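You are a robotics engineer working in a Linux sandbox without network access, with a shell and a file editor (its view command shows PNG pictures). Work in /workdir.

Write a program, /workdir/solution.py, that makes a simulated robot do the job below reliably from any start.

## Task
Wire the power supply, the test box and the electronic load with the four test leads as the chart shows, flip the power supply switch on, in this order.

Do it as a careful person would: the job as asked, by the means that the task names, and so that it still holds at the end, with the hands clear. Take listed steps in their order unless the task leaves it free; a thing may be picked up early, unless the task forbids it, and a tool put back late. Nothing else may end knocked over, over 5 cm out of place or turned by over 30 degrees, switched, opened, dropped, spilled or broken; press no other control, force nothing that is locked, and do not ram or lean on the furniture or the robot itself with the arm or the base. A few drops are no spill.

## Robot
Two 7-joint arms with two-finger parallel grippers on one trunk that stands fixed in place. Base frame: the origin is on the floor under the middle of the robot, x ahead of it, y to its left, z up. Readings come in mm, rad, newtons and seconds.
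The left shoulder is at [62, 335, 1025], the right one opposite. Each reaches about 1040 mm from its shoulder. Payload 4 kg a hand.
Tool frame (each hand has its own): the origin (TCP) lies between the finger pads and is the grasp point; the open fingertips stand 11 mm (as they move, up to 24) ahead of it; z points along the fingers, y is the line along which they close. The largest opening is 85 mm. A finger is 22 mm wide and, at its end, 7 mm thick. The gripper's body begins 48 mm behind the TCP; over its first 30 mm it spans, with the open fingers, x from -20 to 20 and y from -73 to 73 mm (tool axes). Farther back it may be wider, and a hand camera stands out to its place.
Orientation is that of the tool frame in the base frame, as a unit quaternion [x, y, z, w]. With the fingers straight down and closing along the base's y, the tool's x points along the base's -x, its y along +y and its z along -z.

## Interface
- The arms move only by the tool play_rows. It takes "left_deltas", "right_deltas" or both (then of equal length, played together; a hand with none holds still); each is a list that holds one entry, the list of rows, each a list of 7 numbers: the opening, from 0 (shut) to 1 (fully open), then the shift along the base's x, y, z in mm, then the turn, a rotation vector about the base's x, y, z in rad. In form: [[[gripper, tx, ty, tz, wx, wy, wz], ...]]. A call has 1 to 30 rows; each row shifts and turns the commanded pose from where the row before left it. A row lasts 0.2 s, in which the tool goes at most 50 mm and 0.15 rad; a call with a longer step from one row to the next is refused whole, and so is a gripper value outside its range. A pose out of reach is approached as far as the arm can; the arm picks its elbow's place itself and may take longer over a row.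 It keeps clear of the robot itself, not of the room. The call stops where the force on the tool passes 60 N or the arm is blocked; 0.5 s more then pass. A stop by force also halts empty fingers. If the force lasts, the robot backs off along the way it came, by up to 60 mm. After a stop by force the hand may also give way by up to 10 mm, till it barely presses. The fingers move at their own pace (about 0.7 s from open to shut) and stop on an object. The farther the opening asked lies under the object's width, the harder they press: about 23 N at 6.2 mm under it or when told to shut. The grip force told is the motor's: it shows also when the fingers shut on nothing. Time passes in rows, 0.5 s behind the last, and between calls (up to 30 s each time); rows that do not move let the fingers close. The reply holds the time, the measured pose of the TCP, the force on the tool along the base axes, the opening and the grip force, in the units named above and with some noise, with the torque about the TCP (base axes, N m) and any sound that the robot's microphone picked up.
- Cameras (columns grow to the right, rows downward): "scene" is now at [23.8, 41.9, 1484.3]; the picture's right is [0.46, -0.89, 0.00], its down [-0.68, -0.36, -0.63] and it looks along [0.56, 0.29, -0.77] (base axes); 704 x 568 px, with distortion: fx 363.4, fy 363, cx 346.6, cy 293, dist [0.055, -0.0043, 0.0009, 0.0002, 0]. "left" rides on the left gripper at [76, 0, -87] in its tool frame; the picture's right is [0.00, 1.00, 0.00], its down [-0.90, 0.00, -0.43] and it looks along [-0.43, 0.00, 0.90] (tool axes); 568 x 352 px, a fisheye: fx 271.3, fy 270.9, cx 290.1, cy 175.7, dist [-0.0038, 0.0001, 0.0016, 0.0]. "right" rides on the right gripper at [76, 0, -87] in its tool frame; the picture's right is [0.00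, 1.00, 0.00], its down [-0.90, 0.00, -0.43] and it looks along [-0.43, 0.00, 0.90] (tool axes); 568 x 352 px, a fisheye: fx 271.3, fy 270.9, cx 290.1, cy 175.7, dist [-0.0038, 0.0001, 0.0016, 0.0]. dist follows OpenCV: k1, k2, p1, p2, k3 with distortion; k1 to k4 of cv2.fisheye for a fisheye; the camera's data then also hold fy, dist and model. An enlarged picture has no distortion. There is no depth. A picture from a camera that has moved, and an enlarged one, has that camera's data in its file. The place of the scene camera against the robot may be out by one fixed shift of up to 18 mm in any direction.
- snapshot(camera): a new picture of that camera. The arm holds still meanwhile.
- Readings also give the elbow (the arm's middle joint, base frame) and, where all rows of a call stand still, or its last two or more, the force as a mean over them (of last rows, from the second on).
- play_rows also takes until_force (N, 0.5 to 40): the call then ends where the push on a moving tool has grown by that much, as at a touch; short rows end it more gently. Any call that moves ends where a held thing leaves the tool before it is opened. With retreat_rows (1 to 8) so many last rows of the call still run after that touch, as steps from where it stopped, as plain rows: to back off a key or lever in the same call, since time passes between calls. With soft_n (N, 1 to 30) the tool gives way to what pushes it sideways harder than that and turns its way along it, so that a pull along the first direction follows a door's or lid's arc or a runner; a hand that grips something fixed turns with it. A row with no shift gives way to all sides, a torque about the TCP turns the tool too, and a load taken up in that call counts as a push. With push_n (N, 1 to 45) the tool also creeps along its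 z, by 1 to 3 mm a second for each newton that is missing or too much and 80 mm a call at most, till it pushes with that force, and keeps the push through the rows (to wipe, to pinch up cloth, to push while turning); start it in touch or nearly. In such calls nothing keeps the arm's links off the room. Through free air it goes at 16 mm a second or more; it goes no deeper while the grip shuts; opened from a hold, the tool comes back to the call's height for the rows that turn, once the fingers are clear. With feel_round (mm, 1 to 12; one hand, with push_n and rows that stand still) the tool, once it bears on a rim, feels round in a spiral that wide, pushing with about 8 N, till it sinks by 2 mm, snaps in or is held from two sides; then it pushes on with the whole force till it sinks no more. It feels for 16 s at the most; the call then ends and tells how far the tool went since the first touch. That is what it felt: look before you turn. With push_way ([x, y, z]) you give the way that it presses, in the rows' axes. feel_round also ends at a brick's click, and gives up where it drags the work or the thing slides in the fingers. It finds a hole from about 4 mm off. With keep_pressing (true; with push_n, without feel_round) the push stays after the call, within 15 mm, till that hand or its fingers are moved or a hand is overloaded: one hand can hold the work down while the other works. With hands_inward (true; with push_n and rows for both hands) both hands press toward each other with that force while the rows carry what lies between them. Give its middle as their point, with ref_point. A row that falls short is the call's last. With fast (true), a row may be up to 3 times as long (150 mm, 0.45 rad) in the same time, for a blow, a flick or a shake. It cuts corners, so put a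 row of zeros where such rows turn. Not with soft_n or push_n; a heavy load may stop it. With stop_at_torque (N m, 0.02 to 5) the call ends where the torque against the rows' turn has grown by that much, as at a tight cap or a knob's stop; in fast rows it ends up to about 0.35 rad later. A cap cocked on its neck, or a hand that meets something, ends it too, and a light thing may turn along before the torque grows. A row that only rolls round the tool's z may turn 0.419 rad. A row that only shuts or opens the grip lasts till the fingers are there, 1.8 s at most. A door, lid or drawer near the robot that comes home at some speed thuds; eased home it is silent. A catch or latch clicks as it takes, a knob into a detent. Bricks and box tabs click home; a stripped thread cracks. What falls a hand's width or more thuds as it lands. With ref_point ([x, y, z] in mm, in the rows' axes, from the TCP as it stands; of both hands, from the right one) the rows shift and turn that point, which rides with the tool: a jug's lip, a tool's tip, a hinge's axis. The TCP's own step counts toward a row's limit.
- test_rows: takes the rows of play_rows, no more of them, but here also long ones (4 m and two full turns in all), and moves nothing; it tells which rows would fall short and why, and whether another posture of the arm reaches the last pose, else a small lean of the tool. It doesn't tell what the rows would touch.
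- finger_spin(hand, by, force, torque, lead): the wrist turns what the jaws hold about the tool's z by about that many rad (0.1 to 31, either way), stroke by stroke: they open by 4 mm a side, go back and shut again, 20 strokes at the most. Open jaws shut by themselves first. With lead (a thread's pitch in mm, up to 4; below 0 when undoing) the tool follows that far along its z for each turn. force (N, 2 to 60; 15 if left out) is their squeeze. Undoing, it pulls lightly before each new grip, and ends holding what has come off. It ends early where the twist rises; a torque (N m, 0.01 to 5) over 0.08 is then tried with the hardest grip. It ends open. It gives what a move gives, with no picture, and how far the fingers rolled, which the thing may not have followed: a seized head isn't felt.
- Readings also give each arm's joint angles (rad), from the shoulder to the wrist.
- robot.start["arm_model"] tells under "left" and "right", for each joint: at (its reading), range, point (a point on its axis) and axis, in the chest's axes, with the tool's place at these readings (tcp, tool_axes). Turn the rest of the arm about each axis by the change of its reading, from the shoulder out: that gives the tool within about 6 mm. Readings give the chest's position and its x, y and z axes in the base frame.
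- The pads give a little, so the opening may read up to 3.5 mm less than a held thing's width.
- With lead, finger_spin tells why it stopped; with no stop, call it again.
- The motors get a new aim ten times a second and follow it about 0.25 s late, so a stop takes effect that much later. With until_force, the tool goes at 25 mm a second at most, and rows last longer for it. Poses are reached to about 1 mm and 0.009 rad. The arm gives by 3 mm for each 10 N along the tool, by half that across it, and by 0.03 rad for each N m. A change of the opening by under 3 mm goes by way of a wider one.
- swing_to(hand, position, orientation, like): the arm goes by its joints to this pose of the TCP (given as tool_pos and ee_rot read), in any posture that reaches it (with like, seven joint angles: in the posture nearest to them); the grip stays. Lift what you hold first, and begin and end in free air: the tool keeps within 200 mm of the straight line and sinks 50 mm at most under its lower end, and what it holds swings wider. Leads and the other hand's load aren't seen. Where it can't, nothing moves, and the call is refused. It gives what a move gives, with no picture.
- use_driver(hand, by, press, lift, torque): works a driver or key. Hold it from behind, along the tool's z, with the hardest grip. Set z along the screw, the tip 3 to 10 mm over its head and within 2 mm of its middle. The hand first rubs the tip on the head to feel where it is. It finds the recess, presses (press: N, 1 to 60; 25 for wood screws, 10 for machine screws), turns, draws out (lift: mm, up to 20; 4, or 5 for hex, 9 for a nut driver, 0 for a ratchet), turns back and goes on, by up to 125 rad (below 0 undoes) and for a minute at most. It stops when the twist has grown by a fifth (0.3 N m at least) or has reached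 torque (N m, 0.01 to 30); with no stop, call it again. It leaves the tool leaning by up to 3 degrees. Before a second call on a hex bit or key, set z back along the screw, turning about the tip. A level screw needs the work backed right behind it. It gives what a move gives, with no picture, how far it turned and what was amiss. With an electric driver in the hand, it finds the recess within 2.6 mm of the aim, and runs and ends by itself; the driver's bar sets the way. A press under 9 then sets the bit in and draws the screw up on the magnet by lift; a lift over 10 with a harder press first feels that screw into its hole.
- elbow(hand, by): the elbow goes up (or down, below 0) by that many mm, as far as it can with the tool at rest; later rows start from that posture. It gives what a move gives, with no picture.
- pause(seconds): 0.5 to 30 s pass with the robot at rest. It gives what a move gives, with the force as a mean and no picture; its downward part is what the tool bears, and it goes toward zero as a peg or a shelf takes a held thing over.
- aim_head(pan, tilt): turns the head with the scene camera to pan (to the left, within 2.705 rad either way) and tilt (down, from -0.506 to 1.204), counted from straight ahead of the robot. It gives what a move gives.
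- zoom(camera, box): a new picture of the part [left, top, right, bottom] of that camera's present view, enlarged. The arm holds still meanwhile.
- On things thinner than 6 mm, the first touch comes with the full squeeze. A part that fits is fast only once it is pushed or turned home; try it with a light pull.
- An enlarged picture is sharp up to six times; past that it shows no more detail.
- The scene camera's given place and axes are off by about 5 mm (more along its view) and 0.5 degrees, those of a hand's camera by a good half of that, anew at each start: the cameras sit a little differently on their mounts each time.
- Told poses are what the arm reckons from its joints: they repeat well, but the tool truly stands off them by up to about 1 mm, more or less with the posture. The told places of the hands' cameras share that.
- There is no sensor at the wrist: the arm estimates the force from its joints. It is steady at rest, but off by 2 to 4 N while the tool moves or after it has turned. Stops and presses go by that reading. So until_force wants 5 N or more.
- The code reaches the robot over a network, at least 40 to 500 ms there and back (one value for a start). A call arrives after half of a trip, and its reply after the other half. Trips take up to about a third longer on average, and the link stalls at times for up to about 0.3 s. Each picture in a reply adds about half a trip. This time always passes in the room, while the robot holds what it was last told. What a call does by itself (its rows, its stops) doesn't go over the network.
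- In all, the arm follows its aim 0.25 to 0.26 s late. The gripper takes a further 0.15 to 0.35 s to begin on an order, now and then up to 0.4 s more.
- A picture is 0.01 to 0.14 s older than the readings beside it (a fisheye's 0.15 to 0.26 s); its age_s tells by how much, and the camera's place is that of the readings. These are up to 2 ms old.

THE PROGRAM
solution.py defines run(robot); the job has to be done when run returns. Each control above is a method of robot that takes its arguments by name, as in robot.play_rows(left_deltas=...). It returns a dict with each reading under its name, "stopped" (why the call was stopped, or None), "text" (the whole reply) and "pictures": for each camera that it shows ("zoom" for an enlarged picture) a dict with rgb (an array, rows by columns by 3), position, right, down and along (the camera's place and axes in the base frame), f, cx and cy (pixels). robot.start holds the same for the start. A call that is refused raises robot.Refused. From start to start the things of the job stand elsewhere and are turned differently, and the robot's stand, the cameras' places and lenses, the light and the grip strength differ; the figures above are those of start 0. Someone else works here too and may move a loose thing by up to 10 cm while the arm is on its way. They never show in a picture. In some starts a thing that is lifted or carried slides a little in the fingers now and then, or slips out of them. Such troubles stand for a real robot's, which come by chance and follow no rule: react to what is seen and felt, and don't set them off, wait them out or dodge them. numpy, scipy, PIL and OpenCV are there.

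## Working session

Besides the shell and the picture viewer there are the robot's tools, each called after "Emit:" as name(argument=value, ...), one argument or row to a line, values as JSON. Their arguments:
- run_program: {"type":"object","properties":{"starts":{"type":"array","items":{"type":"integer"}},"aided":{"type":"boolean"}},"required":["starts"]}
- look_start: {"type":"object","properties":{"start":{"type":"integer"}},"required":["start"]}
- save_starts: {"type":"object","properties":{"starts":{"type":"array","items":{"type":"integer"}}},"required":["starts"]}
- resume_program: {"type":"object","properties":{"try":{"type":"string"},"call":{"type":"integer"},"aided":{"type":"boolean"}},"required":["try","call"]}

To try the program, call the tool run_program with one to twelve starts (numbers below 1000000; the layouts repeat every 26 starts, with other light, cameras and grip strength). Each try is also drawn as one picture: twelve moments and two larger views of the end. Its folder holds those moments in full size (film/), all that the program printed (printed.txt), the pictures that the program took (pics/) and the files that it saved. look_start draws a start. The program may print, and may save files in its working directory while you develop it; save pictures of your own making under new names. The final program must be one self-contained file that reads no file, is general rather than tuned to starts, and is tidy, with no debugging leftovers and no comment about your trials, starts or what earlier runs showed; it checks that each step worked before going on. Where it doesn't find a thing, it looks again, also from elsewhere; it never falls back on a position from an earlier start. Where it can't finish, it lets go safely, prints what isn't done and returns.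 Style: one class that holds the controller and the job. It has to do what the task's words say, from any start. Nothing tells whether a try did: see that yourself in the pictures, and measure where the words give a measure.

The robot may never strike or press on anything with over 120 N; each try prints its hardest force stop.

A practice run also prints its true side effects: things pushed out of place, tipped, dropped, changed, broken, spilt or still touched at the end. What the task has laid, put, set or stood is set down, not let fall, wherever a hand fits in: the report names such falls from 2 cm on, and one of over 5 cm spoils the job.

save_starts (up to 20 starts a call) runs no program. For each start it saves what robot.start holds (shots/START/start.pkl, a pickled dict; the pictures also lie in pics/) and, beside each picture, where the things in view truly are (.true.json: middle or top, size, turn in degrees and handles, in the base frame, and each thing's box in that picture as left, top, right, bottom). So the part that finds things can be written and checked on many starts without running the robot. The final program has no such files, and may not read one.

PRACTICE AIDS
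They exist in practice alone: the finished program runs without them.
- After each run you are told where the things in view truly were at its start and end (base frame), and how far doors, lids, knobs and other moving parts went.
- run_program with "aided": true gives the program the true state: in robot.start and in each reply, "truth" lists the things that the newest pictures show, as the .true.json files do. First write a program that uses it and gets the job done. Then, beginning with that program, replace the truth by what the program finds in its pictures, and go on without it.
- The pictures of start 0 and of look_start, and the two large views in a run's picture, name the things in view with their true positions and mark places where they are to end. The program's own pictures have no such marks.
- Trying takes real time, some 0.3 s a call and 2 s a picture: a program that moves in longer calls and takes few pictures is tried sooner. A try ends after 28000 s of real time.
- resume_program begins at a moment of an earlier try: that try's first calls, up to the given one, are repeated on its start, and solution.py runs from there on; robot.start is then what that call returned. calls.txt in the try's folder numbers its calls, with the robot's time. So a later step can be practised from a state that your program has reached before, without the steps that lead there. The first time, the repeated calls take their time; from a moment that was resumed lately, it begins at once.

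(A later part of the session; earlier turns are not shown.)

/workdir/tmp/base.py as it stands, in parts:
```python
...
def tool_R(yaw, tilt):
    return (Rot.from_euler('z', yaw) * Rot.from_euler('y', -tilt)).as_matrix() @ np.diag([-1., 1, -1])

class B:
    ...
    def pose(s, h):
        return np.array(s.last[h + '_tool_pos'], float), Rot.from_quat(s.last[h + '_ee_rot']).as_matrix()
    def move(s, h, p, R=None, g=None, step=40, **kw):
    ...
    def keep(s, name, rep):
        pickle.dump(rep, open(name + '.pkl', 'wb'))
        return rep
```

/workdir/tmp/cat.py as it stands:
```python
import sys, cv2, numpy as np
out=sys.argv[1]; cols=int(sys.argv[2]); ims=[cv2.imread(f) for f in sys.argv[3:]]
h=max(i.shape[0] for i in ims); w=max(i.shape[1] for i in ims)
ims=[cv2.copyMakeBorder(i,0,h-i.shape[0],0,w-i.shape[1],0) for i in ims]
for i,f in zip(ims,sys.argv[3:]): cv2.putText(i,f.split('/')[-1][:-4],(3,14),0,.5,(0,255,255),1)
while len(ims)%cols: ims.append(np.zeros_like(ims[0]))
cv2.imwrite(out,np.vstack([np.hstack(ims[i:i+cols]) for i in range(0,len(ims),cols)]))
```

View /workdir/tmp/a.png

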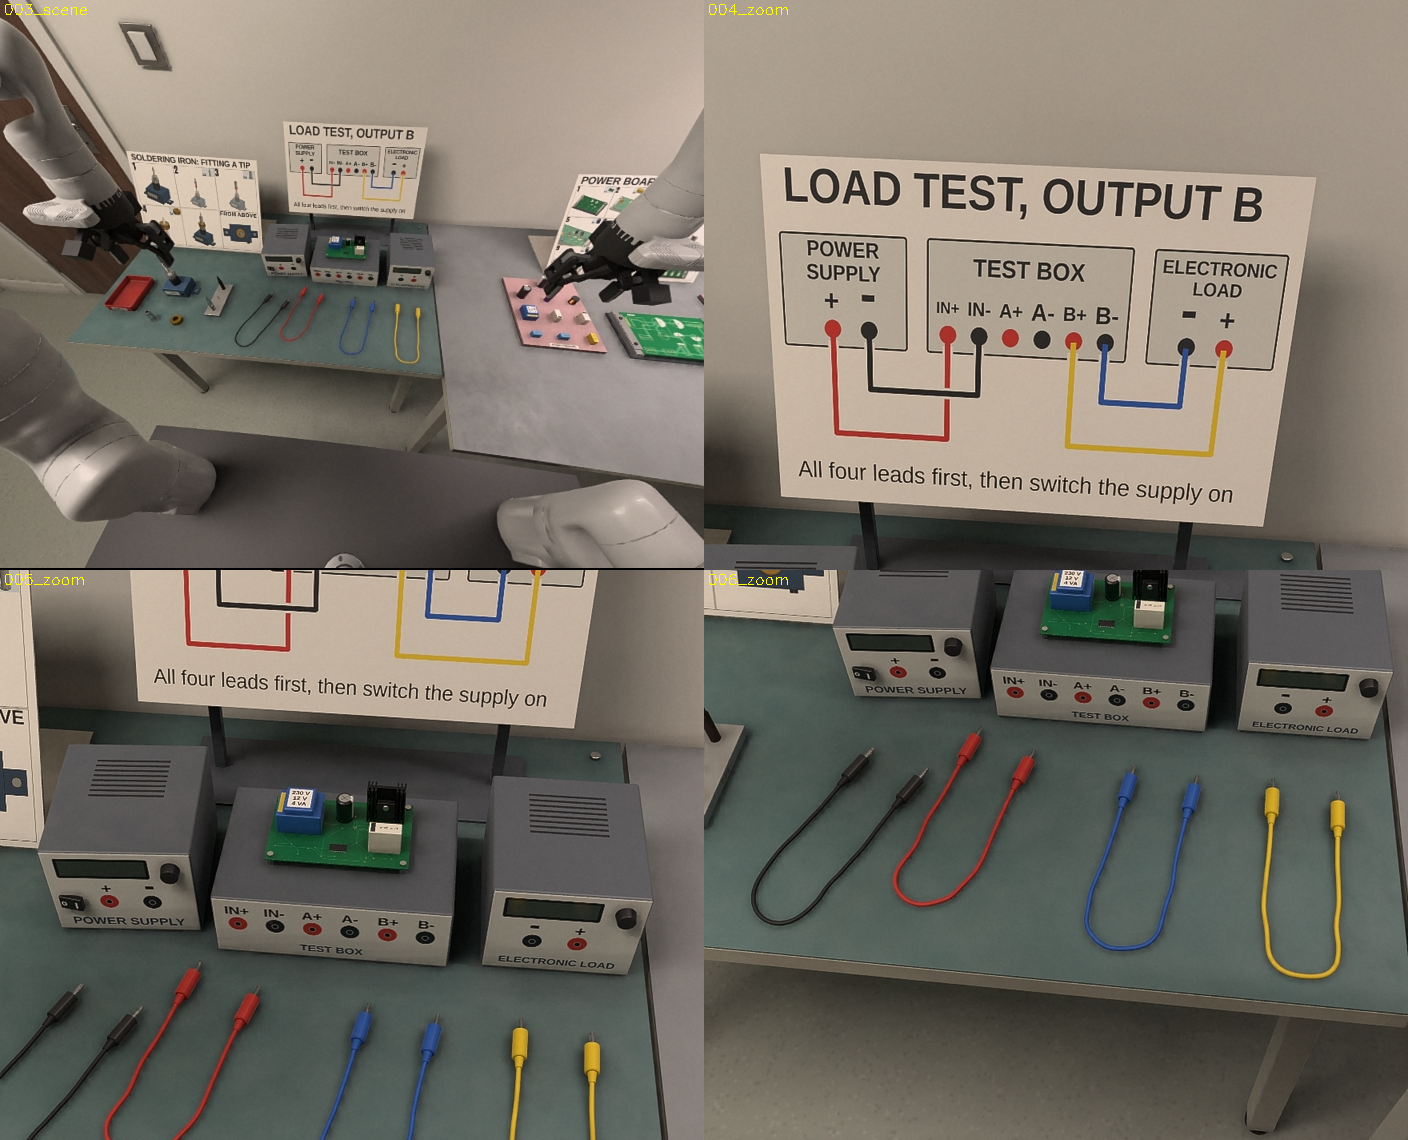

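View /workdir/tmp/b.png

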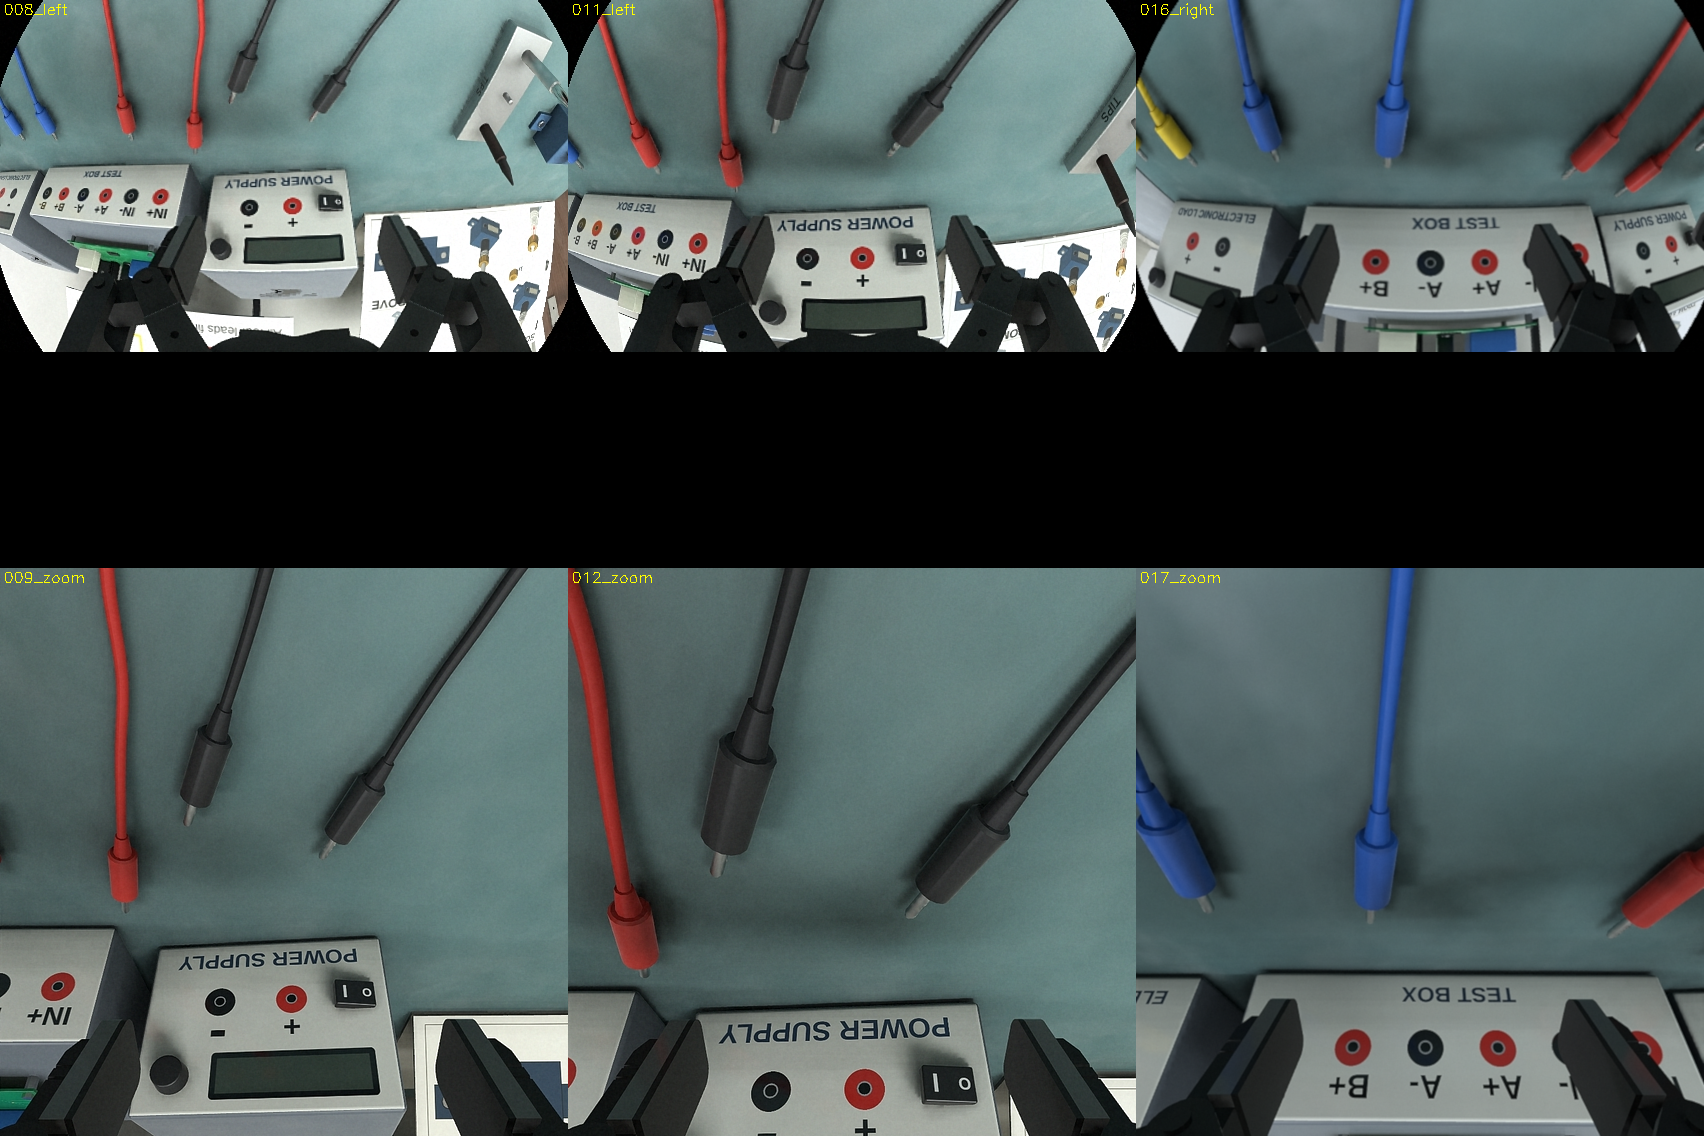

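View /workdir/tmp/c.png

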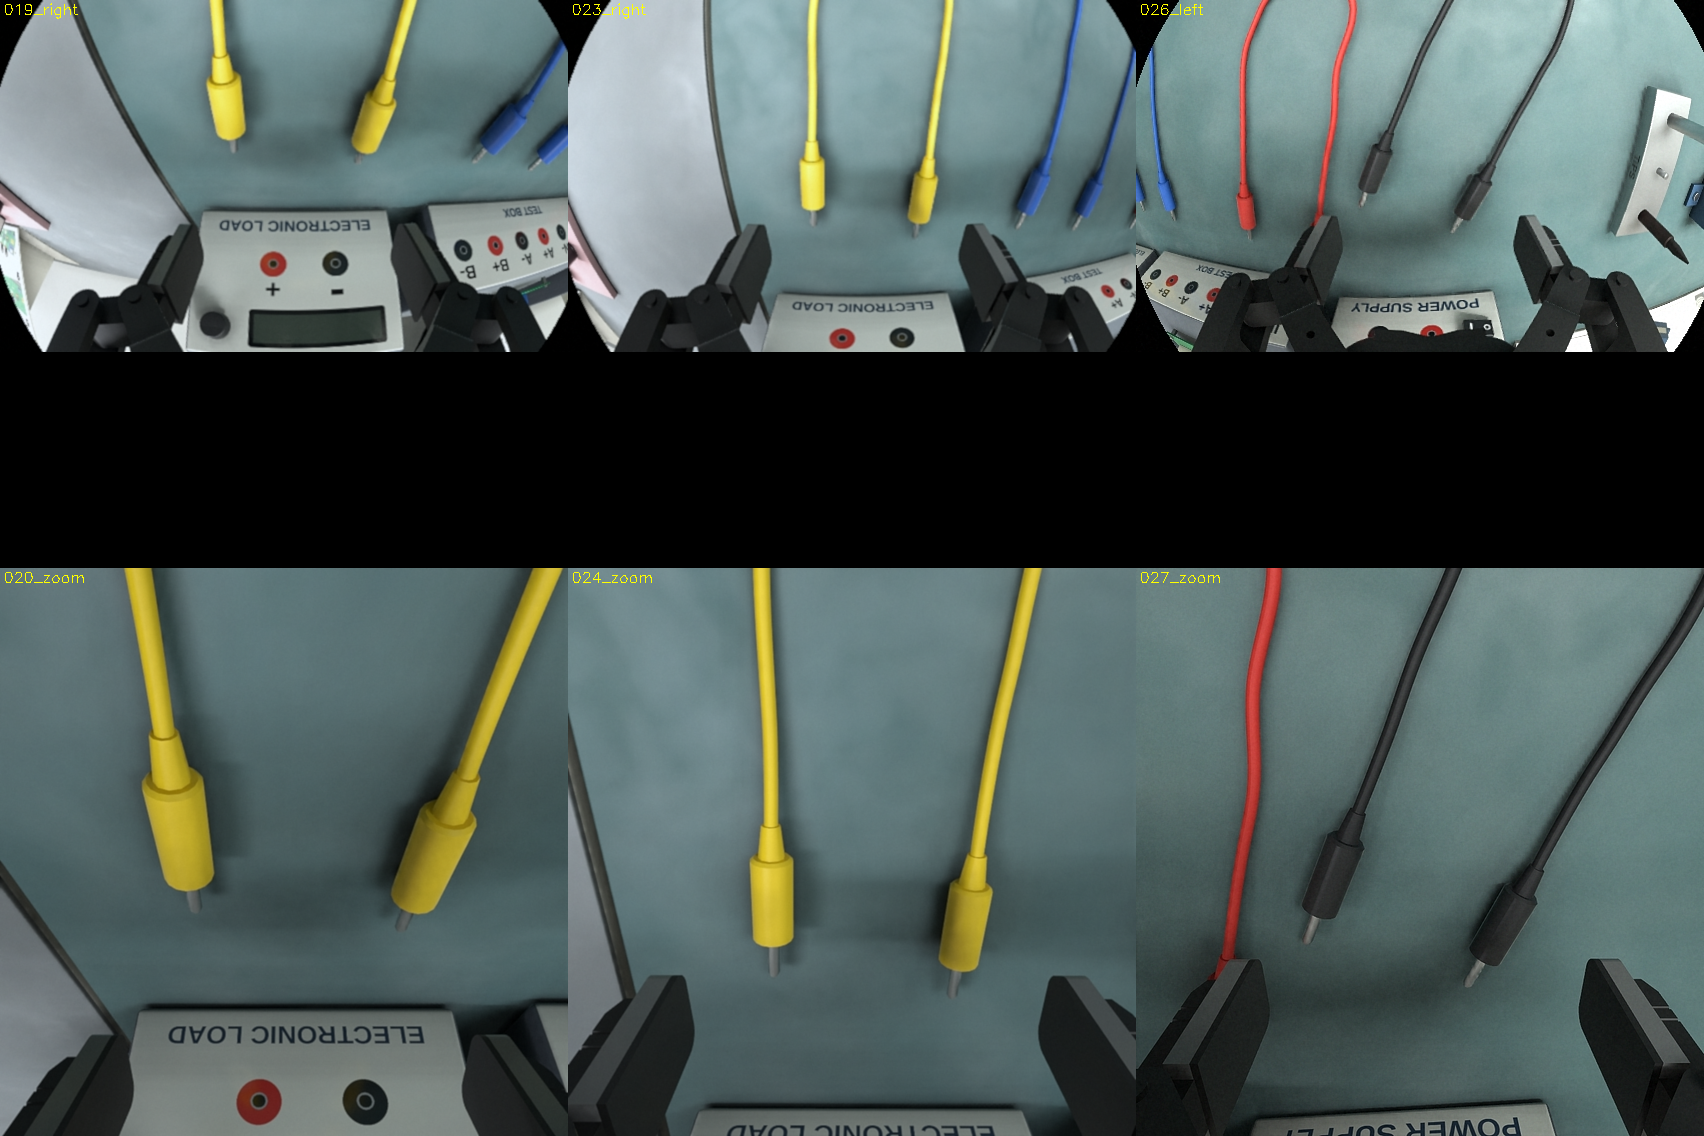

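```bash
cd /workdir; cat > tmp/geo.py <<'E'
import numpy as np, cv2, pickle, json
class Cam:
    def __init__(s, p):
        s.rgb = p.get('rgb'); s.p = np.array(p['position'], float)
        R = np.array([p['right'], p['down'], p['along']], float).T
        u, _, vt = np.linalg.svd(R); s.R = u @ vt
        s.f = np.array([p['f'], p.get('fy', p['f'])]); s.c = np.array([p['cx'], p['cy']])
        s.model = p.get('model'); s.dist = np.array(p.get('dist', []), float)
    def project(s, P):
        P = np.asarray(P, float); q = (P - s.p) @ s.R
        x = q[..., :2] / q[..., 2:]
        if s.model == 'fisheye':
            r = np.linalg.norm(q[..., :2], axis=-1, keepdims=True) + 1e-12; t = np.arctan2(r, q[..., 2:])
            k = s.dist; x = q[..., :2] / r * t * (1 + k[0]*t**2 + k[1]*t**4 + k[2]*t**6 + k[3]*t**8)
        elif s.model == 'radial':
            k1, k2, p1, p2, k3 = s.dist; a, b = x[..., 0], x[..., 1]; r2 = a*a + b*b; g = 1 + k1*r2 + k2*r2**2 + k3*r2**3
            x = np.stack([a*g + 2*p1*a*b + p2*(r2 + 2*a*a), b*g + p1*(r2 + 2*b*b) + 2*p2*a*b], -1)
        return x * s.f + s.c
    def ray(s, uv):
        uv = np.asarray(uv, float); sh = uv.shape[:-1]; K = np.array([[s.f[0], 0, s.c[0]], [0, s.f[1], s.c[1]], [0, 0, 1]])
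        if s.model == 'fisheye': x = cv2.fisheye.undistortPoints(uv.reshape(-1, 1, 2), K, s.dist).reshape(*sh, 2)
        elif s.model == 'radial': x = cv2.undistortPoints(uv.reshape(-1, 1, 2), K, s.dist).reshape(*sh, 2)
        else: x = (uv - s.c) / s.f
        d = np.concatenate([x, np.ones((*sh, 1))], -1) @ s.R.T
        return d / np.linalg.norm(d, axis=-1, keepdims=True)
    def on_plane(s, uv, p0, n):
        d = s.ray(uv); return s.p + d * (((np.asarray(p0) - s.p) @ n) / (d @ n))[..., None]
    def rectify(s, o, ex, ey, xs, ys):
        X, Y = np.meshgrid(xs, ys); uv = s.project(np.asarray(o) + X[..., None]*ex + Y[..., None]*ey).astype(np.float32)
        return cv2.remap(s.rgb, uv[..., 0], uv[..., 1], cv2.INTER_CUBIC)
def load(f):
    if f.endswith('.pkl'):
        return Cam(list(pickle.load(open(f, 'rb'))['pictures'].values())[0])
    p = json.load(open(f[:-4] + '.json')); p['rgb'] = cv2.imread(f[:-4] + '.png')[..., ::-1].copy(); return Cam(p)
def tri(cams, uvs):
    A = np.zeros((3, 3)); b = np.zeros(3)
    for c, uv in zip(cams, uvs):
        d = c.ray(np.array(uv, float)); M = np.eye(3) - np.outer(d, d); A += M; b += M @ c.p
    P = np.linalg.solve(A, b); return P, [np.round(c.project(P) - uv, 1) for c, uv in zip(cams, uvs)]
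def save(f, rgb): cv2.imwrite(f, np.ascontiguousarray(rgb[..., ::-1]))
E
cat > tmp/e1.py <<'E'
import sys; sys.path.insert(0,'tmp')
from geo import *
D='runs/004_start3/'
r=pickle.load(open(D+'l1.pkl','rb')); print(r.keys()); print(r.get('truth'))
for n in ['l1z','l2z','l1','l2','r1z','r1','r2z','r2','r3','z2','z3']:
    c=load(D+n+'.pkl'); im=c.rgb.astype(float)
    m=((im[...,0]-im[...,1])>0.4*im[...,0])&(im[...,0]>50)
    k,lab,st,ce=cv2.connectedComponentsWithStats(m.astype(np.uint8))
    print(n)
    for i in range(1,k):
        if st[i,4]<30: continue
        cn=max(cv2.findContours((lab==i).astype(np.uint8),cv2.RETR_EXTERNAL,cv2.CHAIN_APPROX_NONE)[0],key=len)
        if len(cn)<6: continue
        e=cv2.fitEllipse(cn)
        if max(e[1])/max(1,min(e[1]))<1.6:
            P=c.on_plane(np.array(e[0]),[0,0,782],np.array([0,0,1.]))
            print('   ',np.round(e[0],1),np.round(e[1],1),P.round(1),'diam',round((max(e[1])+1)*((P-c.p)@c.R[:,2])/c.f[0],1))
E
python3 tmp/e1.py
```

```text
dict_keys(['stopped', 'text', 'taken', 'truth', 'pictures'])
[{'name': 'black test lead', 'centre': [443.0, 320.0, 743.0], 'corners': [[378.0, 324.0, 742.0], [506.0, 258.0, 746.0], [526.0, 317.0, 746.0], [398.0, 361.0, 742.0]], 'top_z': 746.0}, {'name': 'black plug', 'centre': [549.0, 307.0, 746.0], 'size': [13.0, 13.0, 54.0], 'yaw': -114.0, 'tilt': 90, 'foot_top_z': [740.0, 753.0]}, {'name': 'black plug', 'centre': [529.0, 248.0, 746.0], 'size': [13.0, 13.0, 54.0], 'yaw': -114.0, 'tilt': 90, 'foot_top_z': [740.0, 753.0]}, {'name': 'red test lead', 'centre': [473.0, 199.0, 743.0], 'corners': [[414.0, 192.0, 742.0], [538.0, 149.0, 746.0], [562.0, 207.0, 746.0], [424.0, 239.0, 742.0]], 'top_z': 746.0}, {'name': 'red plug', 'centre': [586.0, 201.0, 746.0], 'size': [13.0, 13.0, 54.0], 'yaw':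 -104.0, 'tilt': 90, 'foot_top_z': [740.0, 753.0]}, {'name': 'red plug', 'centre': [563.0, 143.0, 746.0], 'size': [13.0, 13.0, 54.0], 'yaw': -104.0, 'tilt': 90, 'foot_top_z': [740.0, 753.0]}, {'name': 'blue test lead', 'centre': [447.0, 25.0, 743.0], 'corners': [[390.0, 9.0, 742.0], [522.0, -18.0, 746.0], [528.0, 44.0, 746.0], [395.0, 58.0, 742.0]], 'top_z': 746.0}, {'name': 'blue plug', 'centre': [552.0, 40.0, 746.0], 'size': [13.0, 13.0, 54.0], 'yaw': -99.0, 'tilt': 90, 'foot_top_z': [740.0, 753.0]}, {'name': 'blue plug', 'centre': [546.0, -22.0, 746.0], 'size': [13.0, 13.0, 54.0], 'yaw': -99.0, 'tilt': 90, 'foot_top_z': [740.0, 753.0]}, {'name': 'yellow test lead', 'centre': [440.0, -124.0, 743.0], 'corners': [[380.0, -148.0, 742.0], [515.0, -159.0, 746.0], [524.0, -98.0, 746.0], [382.0, -101.0, 742.0]], 'top_z': 746.0}, {'name': 'yellow plug', 'centre': [549.0, -99.0, 746.0], 'size': [13.0, 13.0, 54.0], 'yaw': -93.0, 'tilt': 90, 'foot_top_z': [740.0, 753.0]}, {'name': 'yellow plug', 'centre': [540.0, -160.0, 746.0], 'size': [13.0, 13.0, 54.0], 'yaw': -93.0, 'tilt': 90, 'foot_top_z': [740.0, 753.0]}, {'name': 'power supply switch', 'centre': [640.0, 317.0, 782.0], 'handles': [[637.0, 318.0, 782.0]], 'moves': 'turns', 'axis': [0.0, 0.0, 1.0], 'pivot': [642.0, 317.0, 782.0], 'now': -12.0, 'shut_open': [-12.0, 12.0]}, {'name': 'power supply', 'centre': [716.0, 274.0, 792.0], 'size': [136.0, 160.0, 104.0], 'yaw': -86.0, 'tilt': 0, 'foot_top_z': [740.0, 844.0]}, {'name': 'burnt tip', 'centre': [565.0, 455.0, 783.0], 'size': [11.0, 11.0, 62.0], 'yaw': -90.0, 'tilt': 0, 'foot_top_z': [752.0, 814.0]}, {'name': 'new tip', 'centre': [485.0, 455.0, 783.0], 'size': [11.0, 11.0, 62.0], 'yaw': -90.0, 'tilt': 0, 'foot_top_z': [752.0, 814.0]}]
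l1z
    [ 57.6 418.4] [24.4 34.7] [626.8 164.8 782. ] diam 18.2
    [291.1 430.7] [26.  29.7] [640.6 284.1 782. ] diam 16.5
l2z
    [296.2 521. ] [39.2 39.7] [633.1 284.1 782. ] diam 15.8
l1
    [105.2 195. ] [ 9.3 14.1] [627.3  96.1 782. ] diam 12.6
    [160.2 196.5] [12.7 16.2] [627.1 162.6 782. ] diam 14.3
    [292.2 205.6] [15.2 17.2] [640.7 282.3 782. ] diam 15.9
l2
    [ 69.8 235. ] [10.8 17. ] [623.3 101.9 782. ] diam 10.9
    [129.6 243. ] [16.2 20.6] [621.5 167.4 782. ] diam 12.9
    [293.9 257.6] [21.2 22.6] [631.9 282.1 782. ] diam 14.9
r1z
    [216.5 479.1] [32.5 36.4] [649.2  22.9 782. ] diam 20.3
    [361.5 480. ] [32.2 37. ] [650.1 101.8 782. ] diam 20.7
r1
    [535.  243.7] [ 9.2 14.7] [670.4 328.2 782. ] diam 11.8
    [239.4 261.4] [23.5 25.1] [649.6  23.1 782. ] diam 18.0
    [348.2 261.7] [23.4 24.5] [650.3 102.2 782. ] diam 17.7
r2z
    [258.6 533.6] [42.6 44.3] [ 657.3 -142.3  782. ] diam 19.8
r2
    [494.9 245.1] [12.7 18.5] [648.9  50.1 782. ] diam 13.4
    [272.9 263.7] [23.1 24.5] [ 655.  -143.9  782. ] diam 18.0
r3
    [273.7 338.2] [18.5 23.5] [ 650.7 -142.8  782. ] diam 15.7
z2
    [236.4  38.4] [ 88.7 118.1] [1153.5  255.9  782. ] diam 146.9
z3
    [378.5 127. ] [10.1 15.9] [642.   99.6 782. ] diam 17.0
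```

```bash
cd /workdir; cat > tmp/e2.py <<'E'
import sys; sys.path.insert(0,'tmp')
from geo import *
D='runs/004_start3/'
L=lambda n: load(D+n+'.pkl')
print('PSU+',tri([L('l1z'),L('l2z')],[[291.1,430.7],[296.2,521]]))
print('IN+',tri([L('l1'),L('l2')],[[160.2,196.5],[129.6,243]]))
print('A+',tri([L('l1'),L('l2'),L('r1')],[[105.2,195],[69.8,235],[348.2,261.7]]))
print('load+',tri([L('r2'),L('r3')],[[272.9,263.7],[273.7,338.2]]))
print('B+',tri([L('r1'),L('r2')],[[239.4,261.4],[494.9,245.1]]))
# rectify panels
def panel(c,o,yaw,w=75):
    a=np.radians(yaw); ex=np.array([np.cos(a),np.sin(a),0]); 
    im=c.rectify(o,ex,np.array([0,0,1.]),np.arange(-w,w,.2),np.arange(110,-5,-.2))
    for x in range(-w//10*10+10,w,10): cv2.line(im,(int((x+w)*5),0),(int((x+w)*5),8 if x else 20),(255,255,0))
    for z in range(0,110,10): cv2.line(im,(0,int((110-z)*5)),(8 if z%50 else 20,int((110-z)*5)),(255,255,0))
    return im
def front(c,yaw,d):
    a=np.radians(yaw); return np.array([c[0]+d*np.sin(a),c[1]-d*np.cos(a),740])
a=panel(L('l1z'),front([716,274],-86,70),-86); b=panel(L('r2'),front([706,-130],-89,70),-89)
c=panel(L('z2'),front([716,274],-86,70),-86); d=panel(L('z2'),np.array([638,78,740]),-90,150)
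save('tmp/a.png',np.vstack([np.hstack([a,b]),d]))
E
python3 tmp/e2.py
```

```text
PSU+ (array([650.41650657, 284.4797275 , 776.66855241]), [array([ 0.2, -0. ]), array([-0.3,  0. ])])
IN+ (array([634.60130228, 158.19462304, 777.62434436]), [array([0., 0.]), array([-0., -0.])])
A+ (array([626.98097761,  97.60175815, 783.99001446]), [array([0.3, 1.6]), array([-1.3,  3.5]), array([ 0.4, -6.9])])
load+ (array([ 646.45607979, -142.94303436,  784.40499904]), [array([0.6, 0. ]), array([-0.6, -0. ])])
B+ (array([625.6146369 ,  27.81752216, 788.83043267]), [array([ 0. , -0.1]), array([0. , 0.1])])
```

View /workdir/tmp/a.png

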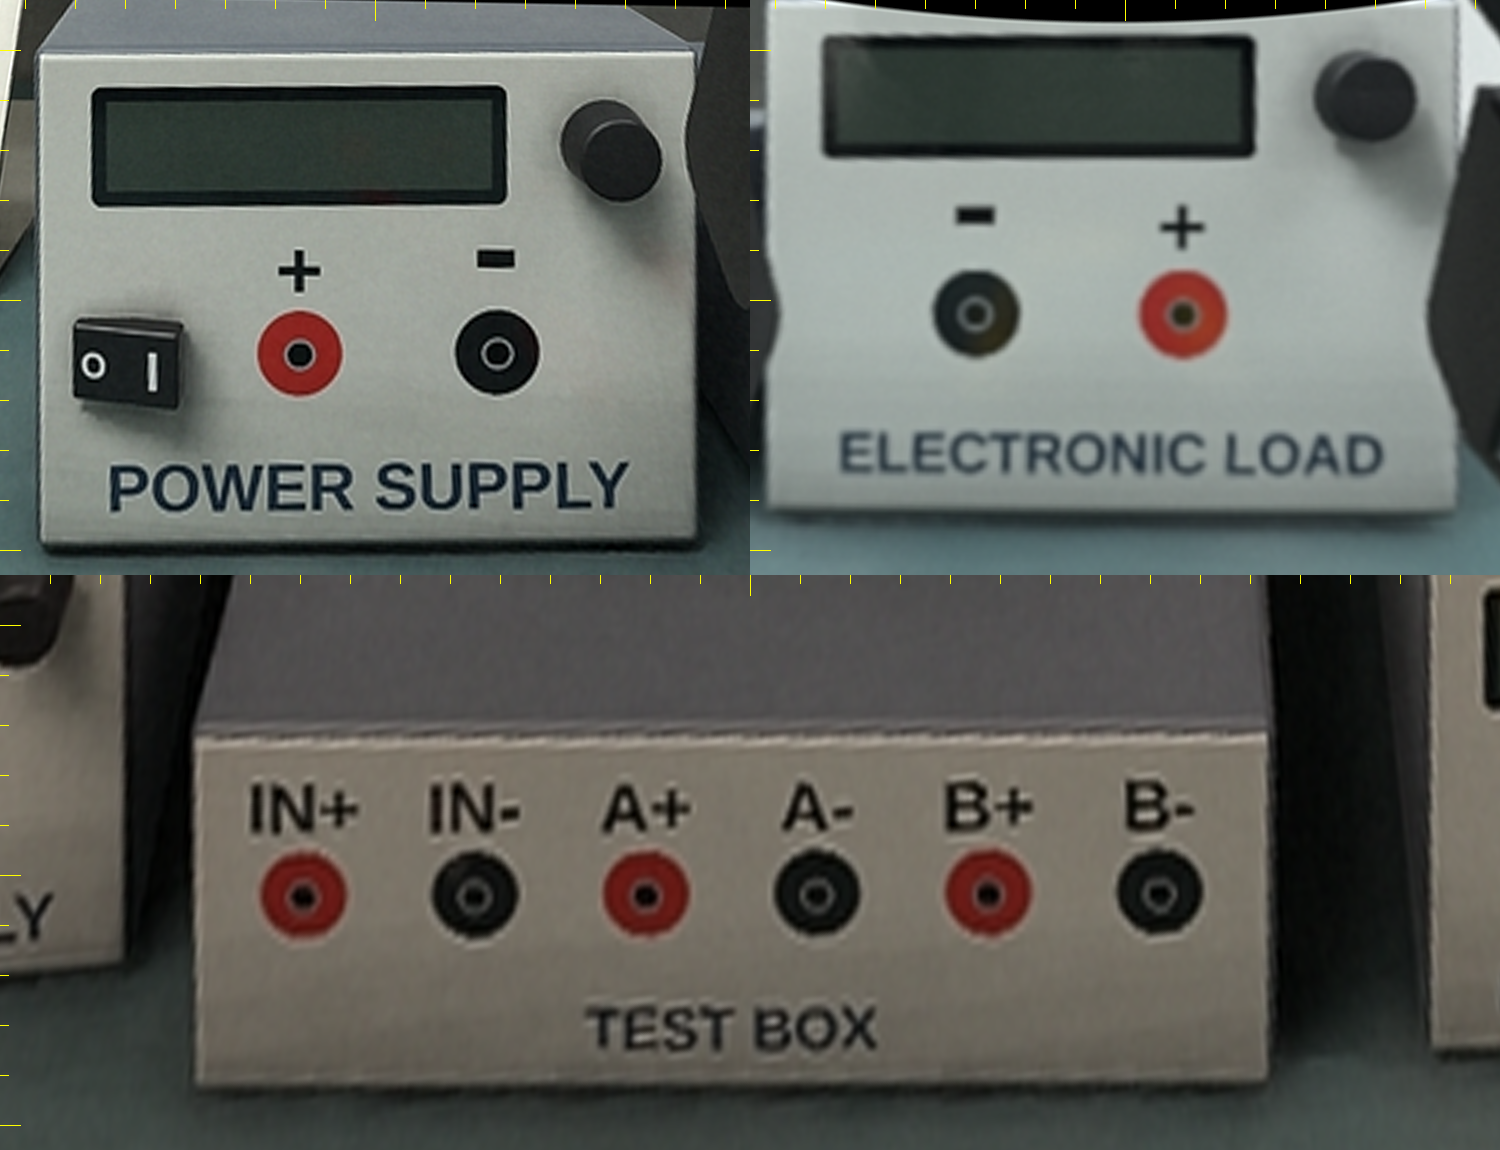

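```bash
cd /workdir; cat > tmp/e3.py <<'E'
import sys; sys.path.insert(0,'tmp')
from geo import *
D='runs/004_start3/'
L=lambda n: load(D+n+'.pkl')
def top(c,o,yaw):
    a=np.radians(yaw+90); ex=np.array([np.cos(a),np.sin(a),0]); ey=np.array([-np.sin(a),np.cos(a),0])
    im=c.rectify([*o,746.5],ex,ey,np.arange(-50,50,.1),np.arange(15,-15,-.1))
    for x in range(-50,50,5): cv2.line(im,(int((x+50)*10),0),(int((x+50)*10),8 if x%10 else 20),(255,0,0) if x else (255,255,255))
    return im
save('tmp/a.png',np.vstack([top(L('r3z'),[540,-160],-93),top(L('r3z'),[549,-99],-93),top(L('l3z'),[529,248],-114),top(L('l3z'),[549,307],-114)]))
E
python3 tmp/e3.py
cat tmp/base.py > solution.py; cat >> solution.py <<'E'

def look_at(p, target, up=(0, 0, 1)):
    a = np.array(target, float) - p; a /= np.linalg.norm(a)
    r = np.cross(up, a); r /= np.linalg.norm(r); d = np.cross(a, r)
    C = np.array([r, d, a]).T
    T = np.array([[0, 1, 0], [-.9026, 0, -.4305], [-.4305, 0, .9026]]).T
    R = C @ T.T
    return p - R @ np.array([76, 0, -87.]), R

def run(robot):
    b = B(robot)
    tilt = np.radians(20); yaw = np.radians(-14)
    d = np.array([np.cos(yaw), np.sin(yaw), 0]); c = np.array([563, 143, 746.5]) - 4 * d
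    R = tool_R(yaw, tilt)
    b.move('right', [450, -200, 1000])
    p, Ro = look_at(np.array([540., -130, 860]), [570, 143, 790])
    print(p, Ro)
    print(robot.test_rows(right_deltas=[[[1., *map(float, p - b.cmd['right'][0]), *map(float, Rot.from_matrix(Ro @ b.cmd['right'][1].T).as_rotvec())]]])['text'])
    b.move('right', p + [0, 0, 60], Ro); b.move('right', p, Ro)
    g = c - R[:, 2] * 18 + R[:,0] * -3
    b.move('left', g + [0, 0, 100], R, g=.36)
    b.move('left', g + [0, 0, 12], R)
    b.keep('a1', robot.snapshot(camera='left'))
    r = b.move('left', g + [0, 0, -10], R, until_force=5); print(r['text'])
    b.keep('a2', robot.snapshot(camera='right'))
    b.keep('a2z', robot.zoom(camera='right', box=[200, 70, 390, 260]))
    b.move('left', b.pose('left')[0] + [0, 0, 2], R)
    r = b.move('left', b.cmd['left'][0], R, g=0); print(r['text'])
    b.keep('a3', robot.zoom(camera='left', box=[230, 130, 350, 250]))
    b.keep('a3z', robot.zoom(camera='right', box=[240, 100, 340, 200]))
    r = b.move('left', b.cmd['left'][0] + [0, 0, 36], R); print(r['text'])
    b.keep('a4', robot.zoom(camera='left', box=[230, 130, 350, 250]))
    b.keep('a4z', robot.zoom(camera='right', box=[240, 120, 340, 220]))
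    print(robot.snapshot(camera='scene')['truth'])
E
```

```text
(no output)
```

View /workdir/tmp/a.png

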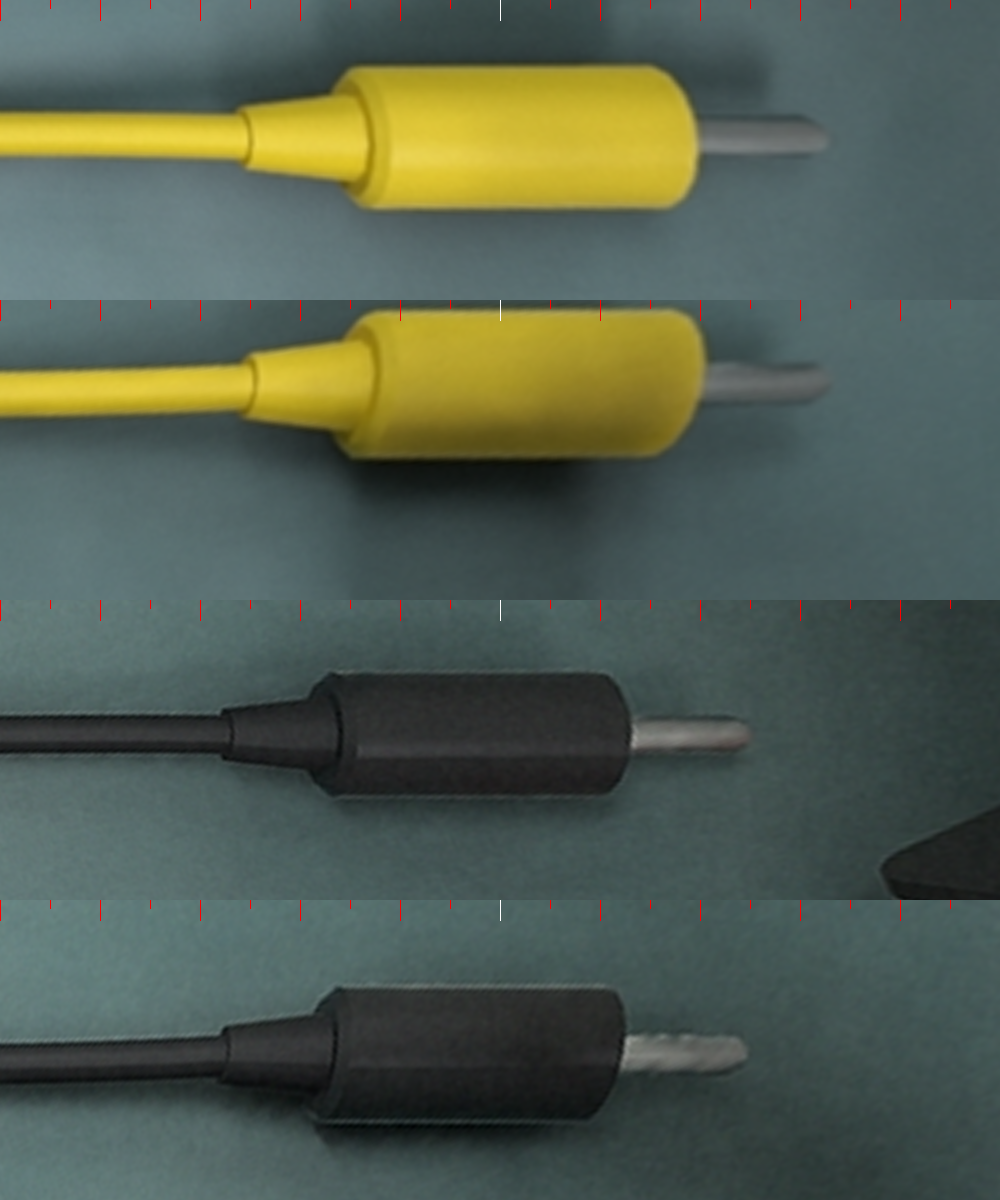

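Emit:
run_program(
  starts=[3],
  aided=true,
)

```text
start 3: the program ran to its end; ended at 17 s after 18 calls; force stops 0; side effects: test red lead b is still touched; picture: runs/005_start3/film.png
truly, at the start (base frame, mm): black test lead middle [443.0, 320.0, 743.0]; black plug middle [549.0, 307.0, 746.0], turned -114.0 degrees; black plug middle [529.0, 248.0, 746.0], turned -114.0 degrees; red test lead middle [473.0, 199.0, 743.0]; red plug middle [586.0, 201.0, 746.0], turned -104.0 degrees; red plug middle [563.0, 143.0, 746.0], turned -104.0 degrees; blue test lead middle [447.0, 25.0, 743.0]; blue plug middle [552.0, 40.0, 746.0], turned -99.0 degrees; blue plug middle [546.0, -22.0, 746.0], turned -99.0 degrees; yellow test lead middle [440.0, -124.0, 743.0]; yellow plug middle [549.0, -99.0, 746.0], turned -93.0 degrees; yellow plug middle [540.0, -160.0, 746.0], turned -93.0 degrees; power supply switch middle [640.0, 317.0, 782.0], turned to -12.0 degrees (shut -12.0, open 12.0); electronic load middle [706.0, -130.0, 792.0], turned -89.0 degrees; new tip middle [485.0, 455.0, 783.0], turned -90.0 degrees; burnt tip middle [565.0, 455.0, 783.0], turned -90.0 degrees
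truly, at the end (base frame, mm): black test lead middle [443.0, 320.0, 743.0]; black plug middle [549.0, 307.0, 746.0], turned -114.0 degrees; black plug middle [529.0, 248.0, 746.0], turned -114.0 degrees; red test lead middle [474.0, 199.0, 754.0]; red plug middle [586.0, 202.0, 746.0], turned -104.0 degrees; red plug middle [562.0, 143.0, 783.0], turned -104.0 degrees; blue test lead middle [447.0, 25.0, 743.0]; blue plug middle [552.0, 40.0, 746.0], turned -99.0 degrees; blue plug middle [546.0, -22.0, 746.0], turned -99.0 degrees; yellow test lead middle [440.0, -124.0, 743.0]; yellow plug middle [549.0, -99.0, 746.0], turned -93.0 degrees; yellow plug middle [540.0, -160.0, 746.0], turned -93.0 degrees; power supply switch middle [640.0, 317.0, 782.0], turned to -12.0 degrees (shut -12.0, open 12.0); test box middle [705.0, 75.0, 801.0], turned -90.0 degrees; power supply middle [716.0, 274.0, 792.0], turned -86.0 degrees; electronic load middle [706.0, -130.0, 792.0], turned -89.0 degrees
truly, parts that move: power supply switch turns from -12 (shut) to 12 (open) degrees: -12 at the start, -12 to -12 on the way, -12 at the end
black test lead', 'centre': [443.0, 320.0, 743.0], 'corners': [[378.0, 324.0, 742.0], [506.0, 258.0, 746.0], [526.0, 317.0, 746.0], [398.0, 361.0, 742.0]], 'top_z': 746.0}, {'name': 'black plug', 'centre': [549.0, 307.0, 746.0], 'size': [13.0, 13.0, 54.0], 'yaw': -114.0, 'tilt': 90, 'foot_top_z': [740.0, 753.0]}, {'name': 'black plug', 'centre': [529.0, 248.0, 746.0], 'size': [13.0, 13.0, 54.0], 'yaw': -114.0, 'tilt': 90, 'foot_top_z': [740.0, 753.0]}, {'name': 'red test lead', 'centre': [474.0, 199.0, 754.0], 'corners': [[417.0, 191.0, 752.0], [538.0, 149.0, 783.0], [562.0, 208.0, 746.0], [425.0, 238.0, 742.0]], 'top_z': 783.0}, {'name':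 'red plug', 'centre': [586.0, 202.0, 746.0], 'size': [13.0, 13.0, 54.0], 'yaw': -104.0, 'tilt': 90, 'foot_top_z': [739.0, 754.0]}, {'name': 'red plug', 'centre': [562.0, 143.0, 783.0], 'size': [13.0, 13.0, 54.0], 'yaw': -104.0, 'tilt': 90, 'foot_top_z': [776.0, 790.0]}, {'name': 'blue test lead', 'centre': [447.0, 25.0, 743.0], 'corners': [[390.0, 9.0, 742.0], [522.0, -18.0, 746.0], [528.0, 44.0, 746.0], [395.0, 58.0, 742.0]], 'top_z': 746.0}, {'name': 'blue plug', 'centre': [552.0, 40.0, 746.0], 'size': [13.0, 13.0, 54.0], 'yaw': -99.0, 'tilt': 90, 'foot_top_z': [740.0, 753.0]}, {'name': 'blue plug', 'centre': [546.0, -22.0, 746.0], 'size': [13.0, 13.0, 54.0], 'yaw': -99.0, 'tilt': 90, 'foot_top_z': [740.0, 753.0]}, {'name': 'yellow test lead', 'centre': [440.0, -124.0, 743.0], 'corners': [[380.0, -148.0, 742.0], [515.0, -159.0, 746.0], [524.0, -98.0, 746.0], [382.0, -101.0, 742.0]], 'top_z': 746.0}, {'name': 'yellow plug', 'centre': [549.0, -99.0, 746.0], 'size': [13.0, 13.0, 54.0], 'yaw': -93.0, 'tilt': 90, 'foot_top_z': [740.0, 753.0]}, {'name': 'yellow plug', 'centre': [540.0, -160.0, 746.0], 'size': [13.0, 13.0, 54.0], 'yaw': -93.0, 'tilt': 90, 'foot_top_z': [740.0, 753.0]}, {'name': 'power supply switch', 'centre': [640.0, 317.0, 782.0], 'handles': [[637.0, 318.0, 782.0]], 'moves': 'turns', 'axis': [0.0, 0.0, 1.0], 'pivot': [642.0, 317.0, 782.0], 'now': -12.0, 'shut_open': [-12.0, 12.0]}, {'name': 'test box', 'centre': [705.0, 75.0, 801.0], 'size': [216.0, 150.0, 122.0], 'yaw': -90.0, 'tilt': 0, 'foot_top_z': [740.0, 862.0]}, {'name': 'power supply', 'centre': [716.0, 274.0, 792.0], 'size': [136.0, 160.0, 104.0], 'yaw': -86.0, 'tilt': 0, 'foot_top_z': [740.0, 844.0]}, {'name': 'electronic load', 'centre': [706.0, -130.0, 792.0], 'size': [136.0, 160.0, 104.0], 'yaw':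 -89.0, 'tilt': 0, 'foot_top_z': [740.0, 844.0]}]
```

```bash
cd /workdir/runs/005_start3; grep -v "^\[{\|joint\|elbow\|chest\|head\|right_" printed.txt | cut -c1-200; cd pics; python3 ../../../tmp/cat.py /workdir/tmp/a.png 3 $(ls *.png | tail -n +4 | head -7)
```

```text
move right [ 450 -200 1000] -> [450.2, -199.9, 999.7] None [] [0.7, -1.4, 0.2] 85.3
[552.61525528 -15.20117699 862.70417627] [[-0.0699184  -0.99401622  0.0839248 ]
 [-0.6362574   0.10923255  0.76371564]
 [-0.76831306  0.         -0.64008754]]
move right [552.6 -15.2 922.7] -> [539.5, -37.5, 931.9] None [] [1.1, -0.4, 1.5] 85.3
move right [552.6 -15.2 862.7] -> [538.9, -37.9, 897.6] None [] [-2.2, -0.2, 0.2] 85.3
move left [555.9 144.8 864.4] -> [555.2, 145.1, 863.6] None [] [0.6, -0.4, 0.4] 29.9
move left [555.9 144.8 776.4] -> [555.5, 144.5, 776.5] None [] [0.2, -1.3, 0.1] 29.9
move left [555.9 144.8 754.4] -> [555.3, 144.6, 765.7] stopped in row 1 (left hand): the force on the tool changed by as much as was asked; the commanded pose now lies on the row's line, as far along 
time: 12.9
left_tool_pos: [555.3, 144.6, 765.7]
left_ee_rot: [0.12, 0.977, -0.021, 0.172]
left_force: [-0.1, -0.4, 1.3]
left_ft_torque: [0.07, 0.22, -0.02]
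left_grip_width: 29.9
left_grasp_force: 0.2
stopped in row 1 (left hand): the force on the tool changed by as much as was asked; the commanded pose now lies on the row's line, as far along as the tool got
move left [555.3 144.6 767.7] -> [555.8, 144.7, 767.6] None [] [0.9, 0.1, 0.4] 29.9
move left [555.3 144.6 767.7] -> [555.8, 144.6, 767.5] None [] [1.3, 0.7, -0.4] 12.7
time: 15.4
left_tool_pos: [555.8, 144.6, 767.5]
left_ee_rot: [0.12, 0.977, -0.021, 0.173]
left_force: [1.3, 0.7, -0.4]
left_mean force: [0.95, 0.6, 0.04]
left_ft_torque: [-0.05, 0.2, -0.03]
left_grip_width: 12.7
left_grasp_force: 25.1
move left [555.3 144.6 803.7] -> [555.4, 144.6, 803.3] None [] [1.8, 1.2, 0.0] 12.7
time: 16.5
left_tool_pos: [555.4, 144.6, 803.3]
left_ee_rot: [0.121, 0.977, -0.021, 0.173]
left_force: [1.8, 1.2, 0.0]
left_ft_torque: [-0.08, 0.28, -0.17]
left_grip_width: 12.7
left_grasp_force: 25.0
```

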